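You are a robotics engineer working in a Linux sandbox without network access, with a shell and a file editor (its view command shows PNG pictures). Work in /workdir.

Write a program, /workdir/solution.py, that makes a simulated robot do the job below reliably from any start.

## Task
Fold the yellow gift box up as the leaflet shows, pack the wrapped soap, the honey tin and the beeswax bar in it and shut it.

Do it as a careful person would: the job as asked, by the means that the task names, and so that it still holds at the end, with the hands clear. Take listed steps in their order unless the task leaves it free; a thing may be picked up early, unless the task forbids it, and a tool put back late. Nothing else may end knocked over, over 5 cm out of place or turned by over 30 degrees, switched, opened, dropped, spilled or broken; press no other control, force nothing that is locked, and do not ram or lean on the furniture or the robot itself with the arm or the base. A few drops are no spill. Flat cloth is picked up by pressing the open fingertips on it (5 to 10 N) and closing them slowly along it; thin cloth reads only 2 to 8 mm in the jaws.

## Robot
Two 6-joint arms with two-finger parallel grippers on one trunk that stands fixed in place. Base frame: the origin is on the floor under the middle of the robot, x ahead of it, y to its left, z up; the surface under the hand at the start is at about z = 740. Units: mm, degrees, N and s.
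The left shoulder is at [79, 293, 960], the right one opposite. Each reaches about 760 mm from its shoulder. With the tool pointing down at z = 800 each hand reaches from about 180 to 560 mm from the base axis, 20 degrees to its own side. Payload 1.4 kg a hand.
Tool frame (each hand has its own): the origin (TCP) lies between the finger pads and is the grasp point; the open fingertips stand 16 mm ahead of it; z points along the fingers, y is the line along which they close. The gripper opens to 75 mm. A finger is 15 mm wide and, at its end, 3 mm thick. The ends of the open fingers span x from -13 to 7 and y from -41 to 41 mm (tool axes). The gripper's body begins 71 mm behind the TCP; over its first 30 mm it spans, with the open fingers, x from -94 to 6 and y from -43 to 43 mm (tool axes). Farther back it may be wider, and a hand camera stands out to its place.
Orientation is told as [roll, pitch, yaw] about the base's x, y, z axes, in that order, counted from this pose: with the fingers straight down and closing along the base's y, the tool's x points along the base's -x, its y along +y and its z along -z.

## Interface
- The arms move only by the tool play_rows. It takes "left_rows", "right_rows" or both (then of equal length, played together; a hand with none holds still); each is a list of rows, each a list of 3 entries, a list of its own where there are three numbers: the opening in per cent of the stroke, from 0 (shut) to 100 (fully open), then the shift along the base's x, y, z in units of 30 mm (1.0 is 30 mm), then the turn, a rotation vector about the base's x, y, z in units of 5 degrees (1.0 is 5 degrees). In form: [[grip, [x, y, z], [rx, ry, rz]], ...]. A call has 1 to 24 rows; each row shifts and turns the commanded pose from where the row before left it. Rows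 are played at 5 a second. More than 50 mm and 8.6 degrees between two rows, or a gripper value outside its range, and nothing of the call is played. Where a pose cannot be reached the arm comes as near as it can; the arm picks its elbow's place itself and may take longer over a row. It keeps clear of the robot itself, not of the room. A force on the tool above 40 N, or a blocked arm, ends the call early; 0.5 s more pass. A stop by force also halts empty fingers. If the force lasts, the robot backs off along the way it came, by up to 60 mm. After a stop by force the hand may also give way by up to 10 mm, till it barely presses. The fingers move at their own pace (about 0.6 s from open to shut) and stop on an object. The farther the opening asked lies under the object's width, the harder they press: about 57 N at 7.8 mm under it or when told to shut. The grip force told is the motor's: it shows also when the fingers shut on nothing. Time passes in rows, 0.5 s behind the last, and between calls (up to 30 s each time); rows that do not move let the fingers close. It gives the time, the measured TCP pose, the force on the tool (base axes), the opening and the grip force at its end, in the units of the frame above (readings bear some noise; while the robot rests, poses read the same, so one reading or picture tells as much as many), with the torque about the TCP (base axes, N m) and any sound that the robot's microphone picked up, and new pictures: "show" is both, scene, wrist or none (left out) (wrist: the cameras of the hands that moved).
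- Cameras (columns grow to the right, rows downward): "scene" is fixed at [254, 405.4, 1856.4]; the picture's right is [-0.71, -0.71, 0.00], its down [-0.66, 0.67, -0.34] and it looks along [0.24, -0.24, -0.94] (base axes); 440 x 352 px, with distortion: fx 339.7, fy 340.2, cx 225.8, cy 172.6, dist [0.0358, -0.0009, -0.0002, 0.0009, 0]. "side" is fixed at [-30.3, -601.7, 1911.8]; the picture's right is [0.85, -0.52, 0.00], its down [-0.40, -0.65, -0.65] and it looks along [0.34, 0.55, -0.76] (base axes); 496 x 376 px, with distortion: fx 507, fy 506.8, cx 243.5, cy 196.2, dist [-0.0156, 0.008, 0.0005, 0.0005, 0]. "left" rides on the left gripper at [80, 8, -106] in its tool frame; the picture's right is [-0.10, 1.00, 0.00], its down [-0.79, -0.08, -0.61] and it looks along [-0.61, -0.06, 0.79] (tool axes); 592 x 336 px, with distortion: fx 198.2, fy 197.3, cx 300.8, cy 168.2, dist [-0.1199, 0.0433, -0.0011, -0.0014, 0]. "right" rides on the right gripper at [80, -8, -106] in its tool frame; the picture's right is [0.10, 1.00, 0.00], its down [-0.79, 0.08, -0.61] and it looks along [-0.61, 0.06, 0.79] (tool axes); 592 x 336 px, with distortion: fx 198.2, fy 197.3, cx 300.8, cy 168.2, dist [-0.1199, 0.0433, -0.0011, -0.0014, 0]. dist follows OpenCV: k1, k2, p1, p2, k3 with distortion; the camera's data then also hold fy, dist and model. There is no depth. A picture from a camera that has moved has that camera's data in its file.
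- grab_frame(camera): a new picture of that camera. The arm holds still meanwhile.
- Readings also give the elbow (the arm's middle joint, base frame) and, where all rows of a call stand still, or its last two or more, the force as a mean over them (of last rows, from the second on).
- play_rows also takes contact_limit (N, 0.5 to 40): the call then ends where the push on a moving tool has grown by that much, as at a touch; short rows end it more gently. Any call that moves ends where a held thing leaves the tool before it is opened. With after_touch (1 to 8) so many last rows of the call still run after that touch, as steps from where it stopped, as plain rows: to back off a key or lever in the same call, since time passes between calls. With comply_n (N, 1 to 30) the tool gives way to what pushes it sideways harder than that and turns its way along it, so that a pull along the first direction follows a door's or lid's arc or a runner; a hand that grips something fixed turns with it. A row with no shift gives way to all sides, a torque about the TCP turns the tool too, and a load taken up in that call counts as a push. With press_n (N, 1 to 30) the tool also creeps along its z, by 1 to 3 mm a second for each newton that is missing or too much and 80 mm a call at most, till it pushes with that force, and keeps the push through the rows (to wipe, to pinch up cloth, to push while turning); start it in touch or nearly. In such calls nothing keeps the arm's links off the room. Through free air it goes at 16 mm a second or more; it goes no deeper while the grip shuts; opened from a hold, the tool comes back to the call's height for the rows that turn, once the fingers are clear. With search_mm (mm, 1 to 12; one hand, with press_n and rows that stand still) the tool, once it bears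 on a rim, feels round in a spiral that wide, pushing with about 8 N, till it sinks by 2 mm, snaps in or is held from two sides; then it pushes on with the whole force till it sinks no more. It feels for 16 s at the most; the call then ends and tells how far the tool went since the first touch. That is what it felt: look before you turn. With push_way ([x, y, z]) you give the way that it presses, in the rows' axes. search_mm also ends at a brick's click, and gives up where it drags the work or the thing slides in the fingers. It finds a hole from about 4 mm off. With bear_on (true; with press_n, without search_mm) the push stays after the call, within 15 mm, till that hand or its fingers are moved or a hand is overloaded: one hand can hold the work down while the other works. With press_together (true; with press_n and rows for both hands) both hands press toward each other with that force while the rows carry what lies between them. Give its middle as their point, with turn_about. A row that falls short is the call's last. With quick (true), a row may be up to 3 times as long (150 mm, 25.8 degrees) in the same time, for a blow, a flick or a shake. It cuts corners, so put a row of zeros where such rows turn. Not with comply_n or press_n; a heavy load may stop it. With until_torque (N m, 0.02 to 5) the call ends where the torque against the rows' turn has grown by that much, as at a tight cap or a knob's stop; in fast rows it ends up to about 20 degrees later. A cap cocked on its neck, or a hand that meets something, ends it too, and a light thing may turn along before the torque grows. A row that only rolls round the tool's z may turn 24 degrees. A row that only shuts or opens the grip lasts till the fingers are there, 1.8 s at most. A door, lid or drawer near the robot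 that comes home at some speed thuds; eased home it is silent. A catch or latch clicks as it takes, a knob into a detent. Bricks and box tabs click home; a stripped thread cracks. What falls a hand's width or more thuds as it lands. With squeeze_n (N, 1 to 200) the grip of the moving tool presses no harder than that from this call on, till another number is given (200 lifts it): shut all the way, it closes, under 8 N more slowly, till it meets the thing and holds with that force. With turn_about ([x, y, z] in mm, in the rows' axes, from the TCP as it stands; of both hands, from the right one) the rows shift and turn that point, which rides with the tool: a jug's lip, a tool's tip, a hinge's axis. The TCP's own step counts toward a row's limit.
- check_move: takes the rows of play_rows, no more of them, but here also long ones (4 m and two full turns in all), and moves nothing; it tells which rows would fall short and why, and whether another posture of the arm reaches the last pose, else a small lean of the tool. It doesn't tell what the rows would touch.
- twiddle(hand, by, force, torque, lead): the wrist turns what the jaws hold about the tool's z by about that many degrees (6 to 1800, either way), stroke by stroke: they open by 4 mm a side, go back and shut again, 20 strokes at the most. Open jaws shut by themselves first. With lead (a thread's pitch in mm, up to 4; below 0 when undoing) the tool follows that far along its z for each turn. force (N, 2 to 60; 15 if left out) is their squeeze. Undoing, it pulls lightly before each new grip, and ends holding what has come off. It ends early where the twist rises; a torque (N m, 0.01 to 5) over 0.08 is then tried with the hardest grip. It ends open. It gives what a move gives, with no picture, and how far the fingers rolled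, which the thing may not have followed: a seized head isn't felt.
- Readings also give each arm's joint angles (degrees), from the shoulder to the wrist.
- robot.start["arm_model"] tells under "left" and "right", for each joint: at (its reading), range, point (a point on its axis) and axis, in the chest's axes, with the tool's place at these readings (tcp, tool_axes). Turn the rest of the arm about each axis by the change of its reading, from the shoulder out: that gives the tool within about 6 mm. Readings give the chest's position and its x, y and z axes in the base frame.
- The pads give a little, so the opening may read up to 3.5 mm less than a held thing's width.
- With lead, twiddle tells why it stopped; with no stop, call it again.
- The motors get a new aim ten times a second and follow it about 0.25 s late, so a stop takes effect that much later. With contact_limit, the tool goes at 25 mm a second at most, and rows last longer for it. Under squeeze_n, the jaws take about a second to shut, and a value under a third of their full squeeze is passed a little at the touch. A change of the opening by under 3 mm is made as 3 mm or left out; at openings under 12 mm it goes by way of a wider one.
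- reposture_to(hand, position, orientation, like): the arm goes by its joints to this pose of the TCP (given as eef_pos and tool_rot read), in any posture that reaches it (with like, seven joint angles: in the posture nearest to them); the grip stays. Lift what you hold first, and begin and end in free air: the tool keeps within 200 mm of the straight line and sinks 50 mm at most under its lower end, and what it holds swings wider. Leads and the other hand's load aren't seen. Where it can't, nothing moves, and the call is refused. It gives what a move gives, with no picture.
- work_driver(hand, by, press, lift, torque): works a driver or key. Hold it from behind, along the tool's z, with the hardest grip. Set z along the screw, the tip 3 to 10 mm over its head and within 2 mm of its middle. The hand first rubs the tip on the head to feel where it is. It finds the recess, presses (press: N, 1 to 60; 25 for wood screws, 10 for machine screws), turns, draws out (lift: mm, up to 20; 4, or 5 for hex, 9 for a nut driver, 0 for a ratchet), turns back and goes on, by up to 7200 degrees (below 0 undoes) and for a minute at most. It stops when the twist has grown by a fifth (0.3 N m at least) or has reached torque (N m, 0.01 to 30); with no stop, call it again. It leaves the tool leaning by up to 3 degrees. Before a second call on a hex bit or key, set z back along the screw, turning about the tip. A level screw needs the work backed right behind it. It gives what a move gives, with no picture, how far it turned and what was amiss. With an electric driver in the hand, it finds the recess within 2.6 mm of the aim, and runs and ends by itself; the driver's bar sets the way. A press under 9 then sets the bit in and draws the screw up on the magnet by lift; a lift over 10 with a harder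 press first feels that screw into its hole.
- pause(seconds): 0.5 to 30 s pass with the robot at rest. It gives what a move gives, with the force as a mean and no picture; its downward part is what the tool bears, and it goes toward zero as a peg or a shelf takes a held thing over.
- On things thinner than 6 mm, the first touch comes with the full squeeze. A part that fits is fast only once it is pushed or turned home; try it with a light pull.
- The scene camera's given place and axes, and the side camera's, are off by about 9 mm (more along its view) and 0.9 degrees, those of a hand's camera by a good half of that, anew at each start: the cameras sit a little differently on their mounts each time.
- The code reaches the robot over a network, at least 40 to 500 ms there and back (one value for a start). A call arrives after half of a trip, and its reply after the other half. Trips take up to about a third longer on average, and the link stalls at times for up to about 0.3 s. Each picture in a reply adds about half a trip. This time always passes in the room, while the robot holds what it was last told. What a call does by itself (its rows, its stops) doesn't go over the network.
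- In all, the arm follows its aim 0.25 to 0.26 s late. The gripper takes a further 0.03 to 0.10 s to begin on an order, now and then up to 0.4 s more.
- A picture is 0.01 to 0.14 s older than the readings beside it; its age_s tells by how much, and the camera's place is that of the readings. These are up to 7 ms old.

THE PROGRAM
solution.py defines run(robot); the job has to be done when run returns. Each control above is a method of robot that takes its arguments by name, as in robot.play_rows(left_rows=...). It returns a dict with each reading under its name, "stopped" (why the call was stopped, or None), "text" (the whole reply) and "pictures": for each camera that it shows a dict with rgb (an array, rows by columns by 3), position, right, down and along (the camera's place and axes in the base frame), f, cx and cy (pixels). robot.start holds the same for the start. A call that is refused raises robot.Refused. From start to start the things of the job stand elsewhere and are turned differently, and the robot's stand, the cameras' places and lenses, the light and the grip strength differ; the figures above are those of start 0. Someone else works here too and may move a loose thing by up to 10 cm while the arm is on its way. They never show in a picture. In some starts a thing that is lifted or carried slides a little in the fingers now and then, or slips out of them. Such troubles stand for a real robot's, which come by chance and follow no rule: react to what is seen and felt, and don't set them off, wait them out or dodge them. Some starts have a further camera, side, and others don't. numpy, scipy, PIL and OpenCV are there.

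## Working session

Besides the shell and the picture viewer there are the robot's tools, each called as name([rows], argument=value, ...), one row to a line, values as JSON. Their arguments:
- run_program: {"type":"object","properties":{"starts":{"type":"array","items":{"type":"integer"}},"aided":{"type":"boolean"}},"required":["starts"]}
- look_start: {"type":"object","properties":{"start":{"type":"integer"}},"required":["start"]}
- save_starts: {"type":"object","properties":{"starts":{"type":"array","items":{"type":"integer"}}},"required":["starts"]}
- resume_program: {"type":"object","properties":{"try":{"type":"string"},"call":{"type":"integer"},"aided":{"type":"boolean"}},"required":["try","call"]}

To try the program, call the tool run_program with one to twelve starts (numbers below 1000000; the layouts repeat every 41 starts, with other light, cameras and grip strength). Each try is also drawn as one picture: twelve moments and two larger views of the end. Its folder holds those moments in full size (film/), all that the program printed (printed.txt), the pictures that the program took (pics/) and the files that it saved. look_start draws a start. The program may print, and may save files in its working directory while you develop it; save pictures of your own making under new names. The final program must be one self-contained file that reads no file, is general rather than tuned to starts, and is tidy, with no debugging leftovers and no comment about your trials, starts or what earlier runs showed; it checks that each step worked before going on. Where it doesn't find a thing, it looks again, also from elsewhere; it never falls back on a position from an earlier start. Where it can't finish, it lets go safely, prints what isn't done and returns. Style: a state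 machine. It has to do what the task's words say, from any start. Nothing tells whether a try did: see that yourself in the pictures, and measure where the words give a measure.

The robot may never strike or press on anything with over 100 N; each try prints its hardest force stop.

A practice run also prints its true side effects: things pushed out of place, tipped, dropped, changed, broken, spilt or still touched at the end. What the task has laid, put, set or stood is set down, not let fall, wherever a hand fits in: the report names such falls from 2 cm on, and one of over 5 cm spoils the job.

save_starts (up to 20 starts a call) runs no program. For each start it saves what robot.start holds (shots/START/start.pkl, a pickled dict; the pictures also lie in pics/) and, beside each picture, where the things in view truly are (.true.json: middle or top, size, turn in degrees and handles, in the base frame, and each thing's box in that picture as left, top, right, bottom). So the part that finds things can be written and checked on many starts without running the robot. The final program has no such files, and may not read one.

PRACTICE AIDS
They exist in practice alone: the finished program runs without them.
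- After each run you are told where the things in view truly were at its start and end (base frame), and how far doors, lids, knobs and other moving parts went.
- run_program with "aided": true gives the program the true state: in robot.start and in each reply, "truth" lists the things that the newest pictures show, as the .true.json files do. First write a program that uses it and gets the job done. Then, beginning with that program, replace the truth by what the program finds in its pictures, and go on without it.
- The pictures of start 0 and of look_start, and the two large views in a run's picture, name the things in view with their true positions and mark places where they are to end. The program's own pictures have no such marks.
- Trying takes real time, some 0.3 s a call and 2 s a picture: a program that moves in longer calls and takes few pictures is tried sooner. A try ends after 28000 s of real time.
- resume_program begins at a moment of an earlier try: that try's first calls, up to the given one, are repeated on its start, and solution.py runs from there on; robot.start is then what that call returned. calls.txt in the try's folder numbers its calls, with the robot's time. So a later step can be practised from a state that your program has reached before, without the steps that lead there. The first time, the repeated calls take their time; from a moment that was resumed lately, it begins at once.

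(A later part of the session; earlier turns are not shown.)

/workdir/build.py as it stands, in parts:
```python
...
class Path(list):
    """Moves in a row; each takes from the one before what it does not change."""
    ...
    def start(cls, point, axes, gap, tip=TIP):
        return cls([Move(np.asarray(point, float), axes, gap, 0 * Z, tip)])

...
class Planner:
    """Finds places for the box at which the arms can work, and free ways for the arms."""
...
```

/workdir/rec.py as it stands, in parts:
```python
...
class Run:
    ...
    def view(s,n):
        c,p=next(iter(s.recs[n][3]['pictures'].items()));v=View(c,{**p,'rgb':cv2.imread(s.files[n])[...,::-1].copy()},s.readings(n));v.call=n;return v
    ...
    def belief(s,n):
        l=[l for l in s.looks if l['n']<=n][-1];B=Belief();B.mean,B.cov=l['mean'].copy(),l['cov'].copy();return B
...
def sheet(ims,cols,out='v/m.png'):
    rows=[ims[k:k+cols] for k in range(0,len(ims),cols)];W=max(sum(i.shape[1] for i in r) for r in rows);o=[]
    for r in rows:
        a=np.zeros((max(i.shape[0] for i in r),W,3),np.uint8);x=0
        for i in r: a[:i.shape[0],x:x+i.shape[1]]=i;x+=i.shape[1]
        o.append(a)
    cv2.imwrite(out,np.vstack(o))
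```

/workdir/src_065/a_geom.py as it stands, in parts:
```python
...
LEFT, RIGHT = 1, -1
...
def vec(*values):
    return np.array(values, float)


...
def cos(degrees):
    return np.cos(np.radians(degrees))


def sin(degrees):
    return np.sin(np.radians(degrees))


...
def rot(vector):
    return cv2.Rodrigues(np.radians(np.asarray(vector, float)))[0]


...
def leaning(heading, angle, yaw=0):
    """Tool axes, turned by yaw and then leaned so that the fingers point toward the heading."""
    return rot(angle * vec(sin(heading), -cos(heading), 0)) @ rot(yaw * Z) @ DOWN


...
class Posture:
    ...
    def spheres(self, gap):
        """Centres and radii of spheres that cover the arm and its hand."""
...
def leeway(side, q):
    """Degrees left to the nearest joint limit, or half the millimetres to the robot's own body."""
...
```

View /workdir/runs/065_start62/film/06_612s.png

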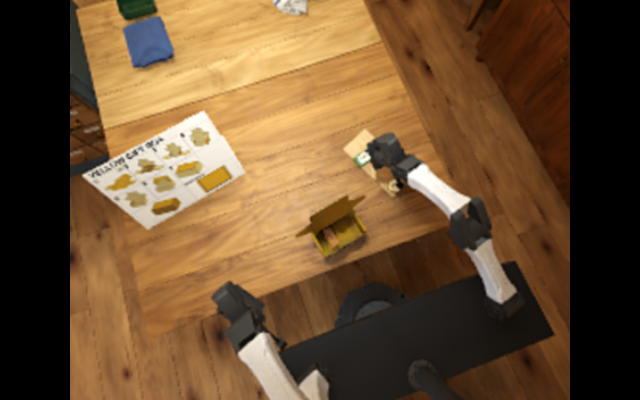

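```bash
cd /workdir; cat tp.py; python3 tp.py 065_start62:266:279:R 065_start62:295:336:R 2>&1 | cut -c1-220; cat runs/065_start62/printed.txt | tail -5; sed -n 200,260p src/c_motion.py
```

```text
from rec import *
def tips(name,n0,n1,sides=(1,-1),frame=None):
    R=Run(name)
    for n in range(n0,n1+1):
        _,c,a,r=R.recs[n]
        if c=='grab_frame': continue
        B=R.belief(n);rd=R.readings(n);ax,o=table_frame(B.place if frame is None else frame);pl,F=R.truth(n);_,F0=R.truth(n-1);s=''
        for side in sides:
            h=HAND[side]
            if c=='play_rows' and h+'_rows' not in a: continue
            A=B.true_posture(side,read_joints(rd,side));tip=(A.tcp+A.axes@TIP-o)@ax;z=ax.T@A.axes[:,2];y=ax.T@A.axes[:,1]
            s+=' %s tip%s z%s y%s g%.1f F%s'%(h[0].upper(),tip,(z*100).round().astype(int),(y*100).round().astype(int),rd[h+'_finger_gap'],(vec(*rd[h+'_wrist_force'])@ax).round().astype(int))
        ch=' '.join('%s%.0f'%(SH(k),v) for k,v in F.items() if abs(v-F0[k])>.5)
        if s: print(n,c[:2],s,ch,'CLICK'*('click' in r['text']),'STOP'*bool(r['stopped']))
if __name__=='__main__':
    for a in sys.argv[1:]:
        p=a.split(':');print('==',a);tips(p[0] if '_' in p[0] else sorted(glob.glob('runs/*_start'+p[0]))[-1][5:],int(p[1]),int(p[2]),{'L':(1,),'R':(-1,)}.get(p[3] if len(p)>3 else '',(1,-1)))
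== 065_start62:266:279:R
266 pl  R tip[  95.2 -395.4  125.2] z[ 61   1 -79] y[ -2 100   0] g74.5 F[-8 -1  0]   
268 pl  R tip[ 177.5 -403.1   78.9] z[ 57 -54 -61] y[69 73  0] g65.5 F[-15  -3   2]   
270 pl  R tip[ 176.7 -403.2   42. ] z[ 57 -54 -62] y[69 73 -1] g65.5 F[1 0 2]   
271 pl  R tip[ 177.2 -401.7   17.9] z[ 57 -54 -62] y[69 73  0] g65.5 F[-1  0  1]   
272 pl  R tip[ 176.5 -402.7   16. ] z[ 56 -55 -62] y[69 72 -1] g33.2 F[ 0 -1  1]   
273 pl  R tip[ 176.3 -402.9   83.7] z[ 56 -55 -62] y[69 72 -1] g33.2 F[-12  -2  -1]   
274 pl  R tip[  22.7 -321.7   83.4] z[ 13  77 -62] y[-99  17   0] g33.2 F[0 0 0]   
275 pl  R tip[  25.8 -313.2   30.8] z[ 13  77 -62] y[-99  17   0] g33.2 F[ 5 -3  0]   
276 pl  R tip[  24.7 -313.6   14.4] z[ 13  77 -62] y[-99  17   0] g33.2 F[-2 -1  3]   
277 pl  R tip[  42.8 -222.6   85.2] z[ 14  78 -62] y[-98  17   0] g43.2 F[ 9 -2 -2]   
278 pl  R tip[  61.5 -227.6  112.3] z[ 25   4 -97] y[-15  99   0] g75.0 F[-5 -2 -2]   
== 065_start62:295:336:R
295 pl  R tip[ 117.6 -286.7  141.4] z[ 64   2 -76] y[ -3 100   0] g74.8 F[-5  1  0]   
297 pl  R tip[ 237.8 -276.5   78.4] z[ 82   3 -58] y[58  2 82] g0.0 F[ 3  0 -1]   
298 pl  R tip[ 257.1 -276.    38.2] z[ 82   3 -57] y[57  2 82] g0.0 F[-9  0  3]   
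299 pl  R tip[ 158.3 -245.1   78.2] z[ 82   3 -57] y[57  2 82] g0.0 F[ 2  1 -2]   
300 pl  R tip[  96.5 -252.4  125.7] z[ 61   5 -79] y[ -9 100   0] g74.8 F[ 6  1 -1]   
302 pl  R tip[ 102.  -280.1  141.4] z[ 64   3 -77] y[ -5 100   0] g74.8 F[4 1 0]   
304 pl  R tip[ 220.1 -273.8   78.6] z[ 81   4 -58] y[58  3 81] g0.0 F[-1 -1  3]   
305 pl  R tip[ 240.3 -272.9   39. ] z[ 82   4 -58] y[57  3 82] g0.0 F[-14   0   3]   
306 pl  R tip[ 156.9 -210.8   75.8] z[ 82   3 -58] y[58  3 82] g0.0 F[ 1  1 -2]   
307 pl  R tip[  95.7 -220.2  125.1] z[ 61   9 -79] y[-15  99   0] g75.0 F[-4  0 -1]   
309 pl  R tip[ 166.1 -264.3  126.5] z[ 62   4 -79] y[ -7 100   0] g75.0 F[-9 -1 -1]   
311 pl  R tip[ 205.4 -263.1   76.6] z[ 82   5 -58] y[58  4 82] g0.0 F[ 2  1 -3]   
312 pl  R tip[ 225.6 -263.3   40. ] z[ 82   5 -57] y[57  4 82] g0.0 F[-8  0  2]   
313 pl  R tip[ 226.3 -263.9   38.4] z[ 82   4 -58] y[58  3 82] g0.0 F[-9  0  4]   
314 pl  R tip[ 142.1 -199.    78.2] z[ 82   5 -57] y[57  4 82] g0.0 F[ 6  0 -3]   
315 pl  R tip[ 130.2 -204.   111.6] z[ 50   8 -86] y[-16  99   0] g75.0 F[-4 -1 -1]   
317 pl  R tip[ 144.1 -252.   124.7] z[ 61   5 -79] y[ -9 100   0] g75.0 F[13  0  1]   
319 pl  R tip[ 184.7 -250.8   77. ] z[ 70   6 -71] y[ -9 100   0] g0.0 F[-8 -1  1]   
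320 pl  R tip[ 205.9 -248.9   38.6] z[ 71   6 -71] y[ -9 100   0] g0.0 F[-16  -1   1]   
321 pl  R tip[ 207.2 -248.8   39.1] z[ 71   6 -71] y[ -8 100   0] g0.0 F[ 4  0 -2]   
322 pl  R tip[ 205.  -246.    35.7] z[ 70   6 -71] y[ -8 100   0] g0.0 F[5 0 0]   
323 pl  R tip[ 118.3 -185.7   75.9] z[ 70   6 -71] y[ -8 100   0] g0.0 F[ 0  0 -3]   
324 pl  R tip[ -19.4 -216.2  140.9] z[ 63  12 -76] y[-19  98   0] g75.0 F[6 1 0]   
327 pl  R tip[-282.  -425.4  274.5] z[ 14  -9 -99] y[59 81  1] g75.0 F[-1  2 -4]   
330 pl  R tip[ 133.9 -245.3  124.2] z[ 61   6 -79] y[-10  99   0] g75.0 F[-4 -1  0]   
332 pl  R tip[ 177.4 -238.4   79.4] z[ 70   7 -71] y[-11  99   0] g0.0 F[-4  0  1]   
333 pl  R tip[ 197.4 -235.6   39. ] z[ 70   7 -71] y[-11  99   0] g0.0 F[-15  -2   1]   
334 pl  R tip[ 110.6 -177.4   77.2] z[ 70   7 -71] y[-10  99   0] g0.0 F[-1  0 -1]   
335 pl  R tip[ -28.5 -208.7  140.8] z[ 63  14 -77] y[-21  98   0] g75.0 F[ 6  3 -1]   
Trouble in packing: the wrapped soap is not to be seen
Trouble in packing: the wrapped soap is not to be seen
Not done: packing (wrapped soap) keeps failing. Side walls latched: 2 of 2. Goods not packed: wrapped soap, honey tin. Lid at -4 of 90 degrees.
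t 748 in PACK wrapped soap
        """Takes one hand, or both in step, along paths that are given in the frame at this place."""
        axes, origin = table_frame(place)
        arms = [self.arms[side] for side in paths]
        tracks, options = {side: [] for side in paths}, {}

        def flush():
            if tracks[arms[0].side]:
                self.play(tracks, **options)
            for track in (*tracks.values(), options):
                track.clear()

        def rest(count):
            for track in tracks.values():
                track += track[-1:] * count

        for moves in zip(*paths.values()):
            moves = [move.moved(axes, origin - TABLE * Z) for move in moves]
            first, move = arms[0], moves[0]
            if len(arms) == 1 and move.squeeze != first.squeeze:
                flush()
                options["squeeze_n"] = first.squeeze = move.squeeze
            if move.gap != first.goal.gap:
                rest(1)
            count = max(rows_between(arm.goal, goal) for arm, goal in zip(arms, moves))
            for arm, goal in zip(arms, moves):
                tracks[arm.side] += self.between(arm, goal, count)
            if move.trim:
                flush()
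                self.correct(first)
            if move.dwell > 1 or (move.dwell and move.trim):
                flush()
                self.call("pause", seconds=max(move.dwell, 0.5))
            else:
                rest(round(5 * move.dwell))
            if move.expect or move.within:
                flush()
                self.verify(first)
        flush()

    def verify(self, arm):
        goal, gap = arm.goal, self.gap(arm.side)
        if goal.expect and not goal.expect[0] <= gap <= goal.expect[1]:
            raise Trouble(f"the {arm.name} fingers are {gap:.1f} mm apart, not {goal.expect[0]} to {goal.expect[1]}")
        miss = norm(self.measured(arm.side, goal.tip).point - goal.point)
        if goal.within and miss > goal.within:
            raise Trouble(f"the {arm.name} hand has stopped {miss:.0f} mm short")

    def swing(self, side, route, gap):
        """Moves an arm by its joints through the postures of a route in free air."""
        arm, track = self.arms[side], []
        for a, b in zip([arm.aim, *route], route):
            shifts, turns = arm.shifts(np.linspace(a, b, 9))
            count = math.ceil(8 * max(norm(shifts[1:]).max() / 42, norm(turns[1:]).max() / 7.5, 0.01))
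            track += list(np.linspace(a, b, count + 1)[1:])
        track.insert(-1, 0.7 * track[-1] + 0.3 * [arm.aim, *track][-2])
        arm.trim = np.zeros(6)
        self.play({side: [(q, arm.gap if k < 0.4 * (len(track) - 1) else gap) for k, q in enumerate(track)]})
        tool = self.belief.true_posture(side, route[-1])
        arm.goal = Move(tool.tcp + tool.axes @ TIP - TABLE * Z, tool.axes, gap, 0 * Z, TIP, arm.squeeze)

    def resync(self, side):
```

```bash
cd /workdir; grep -n -i "pull\|goods\|pick\|PACK" runs/059_start21/log.txt runs/059_start39/log.txt | cut -c1-220; cat rec.py | head -80
```

```text
runs/059_start21/log.txt:5: 45  64.3   goods ['scene', 'side', 'right'] [('soap', array([ 778., -144.,  106.]), array([ 6.9,  0.3, -3.3])), (' bar', array([ 695., -176.,  115.]), array([ 5.9,  0.9, -1.1])), (' tin', arra
runs/059_start21/log.txt:62:238 407.4 PACK beeswax bar at [461. 179.  10.] {'l': 'latch'} | true F89 Rfe90 Lfe90 Ro90 Rt81 Lo90 Ri98 B88 Rbe90 Lt84 Lbe90 Li96 Lid-5 Rw4
runs/059_start21/log.txt:66:251 426.3   goods ['right'] [(' bar', array([ 693., -177.,  115.]), array([ 4.4,  0.2, -0.6]))]
runs/059_start21/log.txt:67:251 426.3   pick beeswax bar right [ 693.4 -176.8  325.4] ((52, 0),) true [[689.0, -177.0, 756.0], -64.0]
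runs/059_start21/log.txt:68:253 429.6   goods ['right'] [(' bar', array([ 696., -175.,  117.]), array([7.2, 2.2, 0.7]))]
runs/059_start21/log.txt:69:261 447.7 PACK beeswax bar at [480.  80.  10.]  | true F89 Rfe90 Lfe90 Ro90 Rt81 Lo90 Ri98 B89 Rbe90 Lt83 Lbe90 Li96 Lid-5 Rw4
runs/059_start21/log.txt:70:263 451.1   goods ['right'] [(' bar', array([ 540., -144.,   93.]), array([3.8, 1.8, 3.6]))]
runs/059_start21/log.txt:71:263 451.1   pick beeswax bar right [ 539.8 -144.2   92.6] ((30, 0),) true [[536.0, -146.0, 753.0], 89.0]
runs/059_start21/log.txt:72:265 454.6   goods ['right'] [(' bar', array([ 543., -145.,   87.]), array([ 7. ,  0.7, -1.8]))]
runs/059_start21/log.txt:74:279 477.0 PACK wrapped soap at [482.  81.  10.]  | true F89 Rfe90 Lfe90 Ro90 Rt81 Lo90 Ri98 B89 Rbe90 Lt83 Lbe89 Li96 Lid-6 Rw4
runs/059_start21/log.txt:75:281 480.8   goods ['right'] []
runs/059_start21/log.txt:76:285 487.0   goods ['scene', 'side'] [('soap', array([ 777., -142.,  109.]), array([6.5, 2.4, 0.4])), (' tin', array([ 612., -206.,   53.]), array([  7.3,   4.4, -59.4]))]
runs/059_start21/log.txt:77:288 498.6 PACK wrapped soap at [482.  81.  10.]  | true F89 Rfe90 Lfe90 Ro90 Rt81 Lo90 Ri98 B89 Rbe90 Lt83 Lbe89 Li96 Lid-6 Rw4
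runs/059_start21/log.txt:78:290 502.4   goods ['right'] [('soap', array([ 761., -143.,  109.]), array([5.2, 4.2, 1.5]))]
runs/059_start21/log.txt:79:292 503.9   goods ['right'] []
runs/059_start21/log.txt:80:296 508.8   goods ['scene', 'side'] [('soap', array([ 762., -144.,  106.]), array([ 5.8,  3.1, -1.4])), (' tin', array([ 603., -217.,  116.]), array([ 2.5, -5.6,  4.3]))]
runs/059_start21/log.txt:81:299 520.0 PACK wrapped soap at [482.  81.  10.]  | true F89 Rfe90 Lfe90 Ro90 Rt81 Lo90 Ri98 B89 Rbe90 Lt83 Lbe89 Li96 Lid-6 Rw4
runs/059_start21/log.txt:82:301 523.7   goods ['right'] [('soap', array([ 737., -148.,   94.]), array([ 6.9,  8.4, -1. ]))]
runs/059_start21/log.txt:83:303 525.5   goods ['right'] [('soap', array([ 737., -148.,   94.]), array([ 7.2,  7.5, -0.9]))]
runs/059_start21/log.txt:84:306 533.5 PACK wrapped soap at [482.  81.  10.]  | true F89 Rfe90 Lfe90 Ro90 Rt81 Lo90 Ri98 B89 Rbe90 Lt83 Lbe89 Li96 Lid-6 Rw4
runs/059_start21/log.txt:85:308 535.0   goods ['right'] [('soap', array([ 669., -165.,   96.]), array([ 6.4,  5.3, -0.4]))]
runs/059_start21/log.txt:86:311 541.9 PACK wrapped soap at [482.  81.  10.]  | true F89 Rfe90 Lfe90 Ro90 Rt81 Lo90 Ri98 B89 Rbe90 Lt83 Lbe89 Li96 Lid-6 Rw4
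runs/059_start21/log.txt:87:313 543.7   goods ['right'] [('soap', array([ 656., -169.,   96.]), array([6.8, 3.9, 0.3]))]
runs/059_start21/log.txt:88:317 551.5 PACK wrapped soap at [482.  81.  10.]  | true F89 Rfe90 Lfe90 Ro90 Rt81 Lo90 Ri98 B89 Rbe90 Lt83 Lbe89 Li96 Lid-6 Rw4
runs/059_start21/log.txt:89:319 553.1   goods ['right'] [('soap', array([ 644., -173.,   97.]), array([7.2, 3.2, 0.5]))]
runs/059_start21/log.txt:90:319 553.1   pick wrapped soap right [ 644.2 -172.8   76.5] ((52, -20),) true [[637.0, -176.0, 756.0], -84.0]
runs/059_start21/log.txt:91:321 556.6   goods ['right'] []
runs/059_start21/log.txt:92:331 572.5 PACK wrapped soap at [482.  81.  10.]  | true F89 Rfe90 Lfe90 Ro90 Rt81 Lo90 Ri98 B89 Rbe90 Lt83 Lbe89 Li96 Lid-6 Rw4
runs/059_start21/log.txt:93:333 576.0   goods ['right'] [('soap', array([ 542., -136.,   90.]), array([5.8, 3.6, 1.9]))]
runs/059_start21/log.txt:94:333 576.0   pick wrapped soap right [ 541.8 -136.4   89.9] ((30, 0),) true [[536.0, -140.0, 754.0], -92.0]
runs/059_start21/log.txt:95:335 579.5   goods ['right'] [('soap', array([ 541., -140.,   89.]), array([ 5. , -0. ,  0.7]))]
runs/059_start21/log.txt:97:347 598.2 PACK honey tin at [482.  81.  10.]  | true F89 Rfe90 Lfe90 Ro90 Rt81 Lo90 Ri98 B89 Rbe90 Lt83 Lbe89 Li96 Lid-6 Rw4
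runs/059_start21/log.txt:98:349 601.8   goods ['right'] [(' tin', array([ 579., -212.,  106.]), array([ 3.7,  1.7, -7.6]))]
runs/059_start21/log.txt:99:349 601.8   pick honey tin right [ 578.7 -212.3  301.4] ((30, 0),) true [[575.0, -214.0, 757.0], -66.0]
runs/059_start21/log.txt:100:351 605.2   goods ['right'] [(' tin', array([ 579., -209.,   39.]), array([  3.7,   5.2, -74.6]))]
runs/059_start39/log.txt:5: 44  57.0   goods ['scene', 'side', 'right'] [('soap', array([ 657., -216.,  156.]), array([ 2.3, -5.2,  1. ])), (' bar', array([ 689., -134.,  163.]), array([-0.4, -4.2,  0.8])), (' tin', arra
runs/059_start39/log.txt:72:282 484.9 PACK beeswax bar at [461. 183.  10.] {'l': 'latch'} | true Rfe90 F89 Ro90 Rt81 Lfe90 Ri99 Rbe90 B89 Lo90 Lt81 Lbe90 Li99 Rw4 Lid-6
runs/059_start39/log.txt:76:296 504.6   goods ['right'] [(' bar', array([ 688., -137.,  161.]), array([-1.2, -7.4, -1.2]))]
runs/059_start39/log.txt:77:296 504.6   pick beeswax bar right [ 687.8 -137.4  340.8] ((52, 0),) true [[689.0, -130.0, 756.0], 162.0]
runs/059_start39/log.txt:78:298 507.3   goods ['right'] [(' bar', array([ 692., -134.,  161.]), array([ 3.4, -3.9, -0.6]))]
runs/059_start39/log.txt:79:310 528.1 PACK beeswax bar at [460. 120.  30.]  | true Rfe90 F89 Ro90 Rt80 Lfe90 Ri99 Rbe90 B89 Lo90 Lt81 Lbe90 Li98 Rw4 Lid-6
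runs/059_start39/log.txt:80:312 531.5   goods ['right'] [(' bar', array([ 534., -140.,   89.]), array([-4.6, -4.1, -0.5]))]
runs/059_start39/log.txt:81:312 531.5   pick beeswax bar right [ 534.4 -140.1   89.5] ((30, 0),) true [[539.0, -136.0, 748.0], -90.0]
runs/059_start39/log.txt:82:314 534.8   goods ['right'] [(' bar', array([ 539., -148.,   89.]), array([ -0.3, -11.6,  -0.9]))]
runs/059_start39/log.txt:84:327 555.1 PACK wrapped soap at [459. 122.  30.]  | true Rfe90 F89 Ro90 Rt80 Lfe90 Ri99 Rbe90 B89 Lo90 Lt81 Lbe90 Li98 Rw4 Lid-6
runs/059_start39/log.txt:85:329 559.3   goods ['right'] []
runs/059_start39/log.txt:86:333 564.7   goods ['scene', 'side'] [('soap', array([ 656., -217.,  155.]), array([ 0.9, -6.2,  0.3])), (' tin', array([722., -53., 144.]), array([ -1. ,  -6. , -14.2]))]
runs/059_start39/log.txt:87:333 564.7   pick wrapped soap right [ 655.9 -217.2  345.3] ((30, 0),) true [[655.0, -211.0, 756.0], 155.0]
runs/059_start39/log.txt:88:335 569.4   goods ['right'] [('soap', array([ 659., -211.,  155.]), array([4.2, 0.2, 0.2]))]
runs/059_start39/log.txt:90:349 589.7 PACK honey tin at [459. 122.  30.]  | true Rfe90 F89 Ro90 Rt80 Lfe90 Ri99 Rbe90 B89 Lo90 Lt81 Lbe90 Li98 Rw4 Lid-7
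runs/059_start39/log.txt:91:351 593.0   goods ['right'] []
runs/059_start39/log.txt:92:355 598.6   goods ['scene', 'side'] [(' tin', array([723., -52., 101.]), array([  0.1,  -4.6, -57.1]))]
runs/059_start39/log.txt:93:358 609.9 PACK honey tin at [459. 122.  30.]  | true Rfe90 F89 Ro90 Rt80 Lfe90 Ri99 Rbe90 B89 Lo90 Lt81 Lbe90 Li98 Rw4 Lid-7
runs/059_start39/log.txt:94:360 613.5   goods ['right'] []
runs/059_start39/log.txt:95:364 618.8   goods ['scene', 'side'] [(' tin', array([704., -57., 144.]), array([ -0.7,  -4.1, -11.2]))]
runs/059_start39/log.txt:96:366 623.7   goods ['right'] []
runs/059_start39/log.txt:97:370 626.1   goods ['right', 'scene', 'side'] [(' tin', array([703., -58.,  54.]), array([-1.8, -5.5, 78.8]))]
runs/059_start39/log.txt:98:370 626.1   pick honey tin right [703.2 -58.5 383.8] ((52, 0),) true [[705.0, -53.0, 757.0], 155.0]
runs/059_start39/log.txt:99:372 630.4   goods ['right'] []
runs/059_start39/log.txt:100:382 647.9 PACK honey tin at [459. 122.  30.]  | true Rfe90 F89 Ro90 Rt80 Lfe90 Ri99 Rbe90 B89 Lo90 Lt81 Lbe90 Li98 Rw4 Lid-7
runs/059_start39/log.txt:101:384 651.0   goods ['right'] [(' tin', array([529., -90., 158.]), array([ -8.6,  -6.5, -63.3]))]
runs/059_start39/log.txt:102:384 651.0   pick honey tin right [529.4 -89.5 337.7] ((30, 0),) true [[538.0, -83.0, 749.0], -139.0]
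runs/059_start39/log.txt:103:386 653.8   goods ['right'] [(' tin', array([527., -83.,  76.]), array([-11.1,   0.4,  34.7]))]
import os
os.environ.setdefault('OMP_NUM_THREADS','1');os.environ.setdefault('OPENBLAS_NUM_THREADS','1')
import pickle,json,glob,time,sys
for f in('a_geom','b_vision','c_motion','d_ops','e_job'): exec(compile(open('src/%s.py'%f).read(),'src/%s.py'%f,'exec'))
np.set_printoptions(precision=1,suppress=True,linewidth=200)
_d=open('dev.py').read();exec(_d[_d.index('TN = '):_d.index('class Cap')])
class Run:
    def __init__(s,name):
        s.dir='runs/'+name;recs,s.looks=pickle.load(open(s.dir+'/record.pkl','rb'))
        s.recs=[]
        for r in recs:
            while len(s.recs)<r[0]: s.recs.append((len(s.recs),'refused',{},{'stopped':None,'text':''}))
            s.recs.append(r)
        fs=sorted(f for f in glob.glob(s.dir+'/pics/*.png') if '/000_' not in f)
        s.files=dict(zip([r[0] for r in s.recs if r[1]=='grab_frame'],sorted(fs,key=lambda f:int(os.path.basename(f).split('_')[0]))))
    def readings(s,n):
        r={}
        for k in range(max(0,n-6),n+1): r.update(s.recs[k][3])
        return r
    def view(s,n):
        c,p=next(iter(s.recs[n][3]['pictures'].items()));v=View(c,{**p,'rgb':cv2.imread(s.files[n])[...,::-1].copy()},s.readings(n));v.call=n;return v
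    def views_after(s,n):
        o=[]
        while n+1<len(s.recs) and s.recs[n+1][1]=='grab_frame' and s.recs[n+1][2]['camera'] not in [v.name for v in o]: n+=1;o.append(s.view(n))
        return o
    def belief(s,n):
        l=[l for l in s.looks if l['n']<=n][-1];B=Belief();B.mean,B.cov=l['mean'].copy(),l['cov'].copy();return B
    def truth(s,n):
        F={k:0. for k in FOLDS};pl=None
        for k in range(n+1):
            for t in s.recs[k][3].get('truth') or []:
                m=t['name'].replace('yellow gift box','').strip()
                if m in TN: F[TN[m]]=t['now']
                if t['name']=='yellow gift box': pl=vec(*t['centre'][:2],(t['yaw']+180)%180-90)
        return pl,F
    def commands(s,n,side):
        """commanded tool poses of the rows of call n"""
        h=HAND[side];p,R=None,None
        for k in range(n+1):
            _,name,a,r=s.recs[k];out=[]
            for g,d,w in a.get(h+'_rows',[]) if name=='play_rows' else []:
                p=p+30*vec(*d);R=rot(5*vec(*w))@R;out.append((p,R,g*.75))
            if k==0 or r['stopped'] or 'out of reach' in r['text'] or a.get('hand')==h: p,R=vec(*r[h+'_eef_pos']),from_rpy(r[h+'_tool_rot'])
        return out
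def draw(B,v,scale=1,feat=False,dots=True):
    im=v.rgb[...,::-1].copy() if not feat else cv2.applyColorMap(np.uint8(np.clip((v.gold+.2)/.7,0,1)*255),cv2.COLORMAP_TURBO)
    im=cv2.resize(im,None,fx=scale,fy=scale,interpolation=cv2.INTER_CUBIC);cam=B.camera(v)
    for r in B.rims(): cv2.polylines(im,[np.int32(((v.project(cam,r)+.5)*scale-.5)*8)],True,(255,120,0),1,cv2.LINE_AA,3)
    return im
def crop(B,v,size=420,rad=300,**k):
    if v.side: return draw(B,v,1,**k)
    cam=B.camera(v);c=placed(B.place,vec(40,0,30)[None])[0];u=v.project(cam,c);r=rad/norm(c-cam[1])*v.focal[0];sc=size/2/r
    im=cv2.copyMakeBorder(draw(B,v,sc,**k),size,size,size,size,0);x,y=np.int32(u*sc+size/2);return im[y:y+size,x:x+size]
def sheet(ims,cols,out='v/m.png'):
    rows=[ims[k:k+cols] for k in range(0,len(ims),cols)];W=max(sum(i.shape[1] for i in r) for r in rows);o=[]
    for r in rows:
        a=np.zeros((max(i.shape[0] for i in r),W,3),np.uint8);x=0
        for i in r: a[:i.shape[0],x:x+i.shape[1]]=i;x+=i.shape[1]
        o.append(a)
    cv2.imwrite(out,np.vstack(o))
```

```bash
cd /workdir; grep -n "TIP\b *=\|^def leaning\|^def leeway\|LOWEST\b.*=\|STIFFNESS *=\|FRICTION *=" -A3 src/a_geom.py | head -70; grep -n "def leeway" -A16 src/c_motion.py; grep -n "def spheres" -A22 src/a_geom.py; cat dev.py
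```

```text
88:def leaning(heading, angle, yaw=0):
89-    """Tool axes, turned by yaw and then leaned so that the fingers point toward the heading."""
90-    return rot(angle * vec(sin(heading), -cos(heading), 0)) @ rot(yaw * Z) @ DOWN
91-
--
125:LOWEST, HIGHEST = vec(-140, -88, 25, -88, -88, -118), vec(140, 118, 175, 88, 88, 118)
126:STIFFNESS = vec(80, 80, 80, 12, 10, 10)
127:FRICTION = vec(0.14, 0.34, 0.19, 0.19, 0.19, 0.19)
128-LINK_MASS = vec(1.47, 0.98, 0.47, 0.4, 0.7)
129:TIP = vec(0, 0, 16)
130-EYE, SIGHT = vec(80, 0, -106), vec(-0.42, 0, 0.907)     # a hand's camera, and where it sees past the fingers
131-STROKE = 75.0
132-
--
223:def leeway(side, q):
224-    """Degrees left to the nearest joint limit, or half the millimetres to the robot's own body."""
225-    arm = Posture(side, q)
226-    hand = GUARDS @ np.swapaxes(arm.axes, -1, -2) + arm.tcp[..., None, :]
327:    def leeway(self, side, move, places):
328-        moves = (move, move.then(force=0 * Z))[:1 + (norm(move.force) > 4)]
329-        return np.min([leeway(side, joints_at(self.belief, side, move, places)) for move in moves], 0)
330-
331-    def box_clearance(self, folds, places):
332-        return self.clearance(placed(places, np.vstack(panel_points(folds, "rim"))[::2]))
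333-
334-    def comfort(self, places, tasks, shapes, footing, keep=80, cost=0.0):
335-        """For each place, how much room the tasks have there less the cost; -inf without room."""
336-        score = np.where(placed(places, footing)[..., 0].min(-1) >= self.table_edge, 12.0, -np.inf)
337-        poses = [(task.side, move) for task in tasks for move in task.path]
338-        poses += [(-task.side, task.partner) for task in tasks if task.partner]
339-        alive = np.flatnonzero(score > 0)
340-        for side, move in poses[::5] + poses:
341-            score[alive] = np.minimum(score[alive], self.leeway(side, move, places[alive]))
342-            alive = alive[score[alive] > 1]
343-        room = np.min([self.box_clearance(folds, places[alive]) for folds in shapes] + [36 + 0 * alive], 0)
186:    def spheres(self, gap):
187-        """Centres and radii of spheres that cover the arm and its hand."""
188-        p = np.moveaxis(self.points, -2, 0)
189-        motor = p[4] + 65 * self.hinges[..., 4, :]
190-        links = [(a + share * (b - a), radius)
191-                 for a, b, radius, count in ((p[1], p[2], 45, 4), (p[2], p[3], 40, 6),
192-                                             (p[3], p[4], 38, 2), (p[4], motor, 35, 2))
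193-                 for share in np.arange(1, count + 1) / count]
194-        hand = HAND_SPHERES[:, :3] + np.asarray(gap)[..., None, None] * HAND_SPHERES[:, 4:] * Y
195-        hand = hand @ np.swapaxes(self.axes, -1, -2) + self.tcp[..., None, :]
196-        centres = np.concatenate([np.stack([c for c, _ in links], -2), hand], -2)
197-        return centres, np.r_[[r for _, r in links], HAND_SPHERES[:, 3]]
198-
199-
200-def elbow_angles(out, up):
201-    """Shoulder and elbow angles that put the forearm's end so far out and up."""
202-    span = np.minimum(np.hypot(out, up), UPPER_ARM + FOREARM)
203-    corner = (UPPER_ARM ** 2 + span ** 2 - FOREARM ** 2) / (2 * UPPER_ARM * span)
204-    shoulder = atan2(out, up) - np.degrees(np.arccos(np.clip(corner, -1, 1)))
205-    forearm = atan2(out - UPPER_ARM * sin(shoulder), up - UPPER_ARM * cos(shoulder))
206-    return shoulder, forearm - shoulder + ELBOW_BEND
207-
208-


# ================================================================ development harness
import pickle, time, traceback, sys
np.set_printoptions(precision=1, suppress=True, linewidth=220)
TN = {"front wall": "front", "back wall": "back", "lid": "lid", "tuck flap": "tuck"}
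for _s in ("left ", "right "):
    TN.update({_s + a: _s + b for a, b in (("outer wall", "outer"), ("wall top", "top"), ("inner wall", "inner"),
              ("front ear", "front ear"), ("back ear", "back ear"), ("lid wing", "wing"))})
SH = lambda n: {"front": "F", "back": "B", "lid": "Lid", "tuck": "Tk"}.get(n) or n[0].upper() + "".join(w[0] for w in n.split()[1:])
class Cap(BaseException): pass
class Spy:
    def __init__(s, robot):
        s.r, s.start, s.Refused, s.n, s.t = robot, robot.start, robot.Refused, 0, 0.0
        s.f, s.tr, s.recs, s.looks, s.T, s.TF, s.place, s.tilt, s.troubles = open("log.txt", "w"), open("trace.txt", "w"), [], [], {}, {}, None, 0, 0
        s.note("start", robot.start, {})
    def log(s, *a):
        for f in (s.f, s.tr): print("%3d %5.1f" % (s.n, s.t), *a, file=f, flush=True)
    def note(s, name, reply, k):
        s.t = reply.get("t", s.t); old = dict(s.TF); op = s.place
        for t in reply.get("truth") or []:
            s.T[t["name"]] = t; n = t["name"].replace("yellow gift box", "").strip()
            if n in TN: s.TF[TN[n]] = t["now"]
            if t["name"] == "yellow gift box": s.place, s.tilt = vec(*t["centre"][:2], (t["yaw"] + 180) % 180 - 90), t.get("tilt", 0)
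        s.recs.append((s.n, name, k, {a: ({c: {x: y for x, y in p.items() if x != "rgb"} for c, p in b.items()} if a == "pictures" else b) for a, b in reply.items()}))
        what = name[:5] + "".join(" %s%d" % (h[0].upper(), len(k[h + "_rows"])) for h in ("left", "right") if h + "_rows" in k) + " " + str(k.get("camera", k.get("squeeze_n", k.get("seconds", ""))))
        ch = " ".join("%s%.0f" % (SH(n), a) for n, a in s.TF.items() if abs(a - old.get(n, 0)) > 0.5)
        mv = " box%s t%s" % (s.place, s.tilt) if s.place is not None and (op is None or norm(s.place - op) > 0.5 or s.tilt) else ""
        extra = [l for l in reply["text"].splitlines() if "heard" in l or "reach" in l] if name != "start" else []
        if name != "grab_frame" or ch or mv:
            print("%3d %5.1f  %-14s g%.1f/%.1f %s%s %s" % (s.n, s.t, what, reply.get("left_finger_gap", -1), reply.get("right_finger_gap", -1), ch, mv, (reply["stopped"] or "") + " ".join(extra)), file=s.tr, flush=True)
    def __getattr__(s, name):
        def f(**k):
            if s.t > CAP: raise Cap("time cap")
            s.n += 1; reply = getattr(s.r, name)(**k); s.note(name, reply, k); return reply
        return f
    def versus(s, B, names=()):
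        if s.place is None: return "place %s %s" % (B.place, " ".join("%s%.0f" % (SH(n), B.folds[n]) for n in names))
        F = B.folds
        return "dplace %s " % (B.place - s.place) + " ".join("%s %.0f/%.0f" % (SH(n), F[n], s.TF[n]) for n in s.TF if n in names or abs(F[n] - s.TF[n]) > 5)
def wrap(cls, name, before=None, after=None):
    inner = getattr(cls, name)
    def f(self, *a, **k):
        if before: before(self, *a, **k)
        r = inner(self, *a, **k)
        if after: after(self, r, *a, **k)
        return r
    setattr(cls, name, f)
def _view(self, r, name): r.call = SPY.n
wrap(Rig, "view", after=_view)
def _prelook(self, sides=(), check=()):
    SPY.looks.append(dict(n=SPY.n, mean=self.belief.mean.copy(), cov=self.belief.cov.copy(), sides=list(sides), check=list(check)))
wrap(Job, "look", before=_prelook, after=lambda self, r, sides=(), check=(): SPY.log("  look", list(sides), SPY.versus(self.belief, check)))
_convincing = convincing
def convincing(*a):
    SPY.lastfit = a; return _convincing(*a)
def _fit(self, r, views):
    m = SPY.lastfit
    if not r or m[0] < 0.7 * m[1] or m[2] > 25: SPY.log("  fit", "ok" if r else "FAILED", [v.name for v in views], "%d/%d chi %.0f" % m)
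wrap(Belief, "fit", after=_fit)
def _state(self, r):
    SPY.state = "%s %s" % (r[0].name, getattr(r[1], "name", r[1]) or "")
    SPY.log(SPY.state, "at", self.belief.place.round(), {HAND[k][0]: v for k, v in self.holds.items() if v} or "", "| true " + " ".join("%s%.0f" % (SH(n), a) for n, a in SPY.TF.items() if abs(a) > 2.5))
    SPY.looks.append(dict(n=SPY.n, mean=self.belief.mean.copy(), cov=self.belief.cov.copy(), state=SPY.state))
    if r[0].name in STOP_AT: raise Cap("reached " + r[0].name)
wrap(Job, "next_state", after=_state)
def _recover(self):
    e = sys.exc_info()[1]
    if e is None: return
    SPY.troubles += 1; SPY.log("TROUBLE", e, [f.name for f in traceback.extract_tb(e.__traceback__)][1:])
    if SPY.troubles > TROUBLES: raise Cap("too many troubles")
wrap(Job, "recover", before=_recover)
wrap(Job, "begin", before=lambda self, side, op, *a: SPY.log("  begin", HAND[side], op.__name__, [x for x in a if np.isscalar(x)]))
wrap(Job, "carry", before=lambda self, side, legs: SPY.log("  carry", HAND[side], self.holds[side], np.array(legs).round().tolist()))
wrap(Job, "pick", before=lambda self, good, side, frame, *a: SPY.log("  pick", good.name, HAND[side], frame, a, "true", [SPY.T.get(good.name, {}).get(k) for k in ("centre", "yaw")]))
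def _goods(self, r, views, goods=GOODS):
    tr = lambda n: vec(*SPY.T[n]["centre"][:2], SPY.T[n]["yaw"]) if n in SPY.T else 0
    if len(self.calibrated) == 2: SPY.log("  goods", [v.name for v in views], [(g.name[-4:], p.round(), (p - tr(g.name) + 90) % 180 - 90) for g, p in r.items()])
wrap(Job, "note_goods", after=_goods)
def _room(self, r, views):
    tr = lambda n: vec(*SPY.T[n]["centre"][:2], SPY.T[n]["yaw"]) if n in SPY.T else None
    SPY.log("  room", SPY.versus(self.belief), "leaflet" in self.planner.solids, "edge %.0f" % self.planner.table_edge, "board", self.board, tr("goods board"), [(g.name[-4:], p - tr(g.name) if g.name in SPY.T else p) for g, p in self.spots.items()])
wrap(Job, "note_room", after=_room)
def run(robot):
    global SPY
    SPY = Spy(robot)
    try:
        job = SPY.job = Job(SPY)
        (EXPERIMENT or Job.run)(job)
    except Cap as cap: print("stopped:", cap)
    except Exception:
        traceback.print_exc(file=SPY.f); print(traceback.format_exc()[-600:])
    finally:
        print("t %.0f in %s" % (SPY.t, getattr(SPY, "state", ""))); SPY.f.flush()
        pickle.dump((SPY.recs, SPY.looks), open("record.pkl", "wb"))
```

```bash
cd /workdir; cat > d26.py <<'E'
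from rec import *
R=Run('065_start62');B=R.belief(294);P=Planner(B)
for lean,spin in [(20,0),(30,0),(45,0),(52,0),(45,90),(55,90),(62,90),(68,90),(75,90),(55,-90),(62,-90),(68,-90),(55,115),(62,115),(68,115),(62,60),(55,45)]:
    out=[]
    for z in (28,18):
        best=0
        for r in range(600,800,2):
            fr=vec(79+r*cos(12),-293+r*sin(12),12)
            m=Path.start(vec(0,0,z),leaning(0,lean)@rot(spin*Z),0)[0]
            if P.leeway(RIGHT,m,fr)>1: best=r
        out.append(best)
    c,rad=P.spheres(RIGHT,m,vec(79+best*cos(12),-293+best*sin(12),12))
    print(lean,spin,out,'lowest',np.sort(c[:,2]-rad-740)[:4])
E
python3 d26.py; sed -n 133,150p src/a_geom.py; sed -n 220,235p src/a_geom.py; cat x1.py | head -30; cat mk.sh
```

```text
20 0 [0, 0] lowest [16.5 16.5 33.4 33.4]
30 0 [610, 610] lowest [15.5 15.5 31.8 31.8]
45 0 [672, 672] lowest [14.5 14.5 28.9 28.9]
52 0 [698, 698] lowest [13.7 13.7 14.1 14.1]
45 90 [702, 702] lowest [13.5 16.3 22.2 27.9]
55 90 [730, 730] lowest [12.8 16.1 18.6 22.3]
62 90 [744, 742] lowest [12.1 15.7 15.8 16.1]
68 90 [752, 750] lowest [ 6.2  6.2  6.2 11.8]
75 90 [756, 752] lowest [-5.8 -5.8 -5.8  5.7]
55 -90 [730, 728] lowest [12.7 15.9 18.5 22.2]
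62 -90 [742, 742] lowest [12.2 15.7 15.8 16.1]
68 -90 [750, 748] lowest [ 5.9  5.9  5.9 11.5]
55 115 [740, 738] lowest [ 3.3 13.1 13.4 14.4]
62 115 [750, 748] lowest [-10.    1.9   2.8  12.3]
68 115 [756, 752] lowest [-21.4  -8.9  -6.3   3.7]
62 60 [736, 734] lowest [12.  12.3 15.1 18.5]
55 45 [714, 714] lowest [12.8 15.2 17.1 22.6]
# Spheres round the hand: x, y, z, radius, and how far each moves in y with the opening.
HAND_SPHERES = np.array(
    [(-44, 0, z, 32, 0) for z in (-190, -160, -130, -105)]
    + [(x, y, -82, 27, 0) for x in (-76, -44, -12) for y in (-25, 25)]
    + [(x, 0, -117, 12, 0) for x in (0, 26, 52)] + [(80, y, -115, 22, 0) for y in (-14, 14)]
    + [(x, s * y, z, r, s / 2) for s in (-1, 1)
       for x, y, z, r in ((0, 2, 8, 9), (-6, 4, -12, 13), (-14, 9, -36, 19), (-12, 10, -60, 17),
                          (-46, 10, -60, 17), (-78, 10, -64, 17))], float)

# The robot keeps these spheres round the hand, and two round the wrist, off its deck and arm mounts.
GUARDS, GUARD_RADII = np.array([(-20, 0, -25), (-44, 0, -65), (82, 0, -118)], float), vec(77, 95, 45, 57, 57)


def shoulder_of(side):
    return vec(60, 300 * side, 960)


class Posture:
    return np.stack([azimuth, shoulder, elbow, lean + 180 - shoulder - elbow, roll, spin], -1)


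def leeway(side, q):
    """Degrees left to the nearest joint limit, or half the millimetres to the robot's own body."""
    arm = Posture(side, q)
    hand = GUARDS @ np.swapaxes(arm.axes, -1, -2) + arm.tcp[..., None, :]
    x, y, z = np.moveaxis(np.concatenate([hand, arm.points[..., 3:5, :]], -2), -1, 0)
    deck = norm(np.maximum(np.stack([x - 155, np.abs(y) - 419, np.abs(z - 830) - 13], -1), 0))
    mount = norm(np.maximum(np.stack([np.hypot(x - 58, np.abs(y) - 300) - 51, np.abs(z - 913) - 70], -1), 0))
    room = (np.minimum(deck, mount) - GUARD_RADII).min(-1)
    return np.minimum(np.minimum(q - LOWEST, HIGHEST - q).min(-1), room / 2)


def lifted(q, height):
    """The posture q with the hand raised and drawn in a little."""
def stepped(job,side,path,p0):
    for m in path:
        job.follow(side,[m]);t=tipat(job,side,p0);ax,o=table_frame(p0)
        print("goal %s tip %s presser %s | F%.0f B%.0f tilt %s slid %s f %s"%(m.point,t,tipat(job,-side,p0),SPY.TF["front"],SPY.TF["back"],SPY.tilt,np.r_[(vec(*(SPY.place-P0)[:2],0)@ax)[:2],(SPY.place-P0)[2]],(vec(*job.rig.readings[HAND[side]+"_wrist_force"])@ax).round()))
def experiment(job):
    global P0
    side,way,spot=LEFT,(25,70,35),FRONT_PRESSES[0][0]
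    job.go_to(side,sided(raise_front,side,job.belief.folds,*way),job.belief.place)
    job.hold(-side,"press",press,*spot)
    job.follow(-side,[job.held(-side).then(force=vec(-4,0,-16))])
    path=job.begin(side,raise_front,*way);P0=SPY.place.copy()
    stepped(job,side,path.stage("start"),job.belief.place.copy())
#!/bin/bash
# ./mk.sh            final build;  ./mk.sh dev "CAP=200"   adds the logging harness
cat src/a_geom.py src/b_vision.py src/c_motion.py src/d_ops.py src/e_job.py > build.py
if [ "$1" = dev ]; then { cat build.py; echo; echo "CAP=1e9;TROUBLES=99;STOP_AT=();EXPERIMENT=None"; echo "$2"; cat dev.py; } > solution.py; else cp build.py solution.py; fi
python3 -m py_compile solution.py && wc -l solution.py
```

```bash
cd /workdir; python3 - <<'E'
from rec import *
R=Run('065_start62')
ims=[]
for n in (296,303,331,336): 
    v=R.view(n);ims.append(cv2.resize(v.rgb[...,::-1],None,fx=1.2,fy=1.2))
sheet(ims,2)
E
```

```text
(no output)
```

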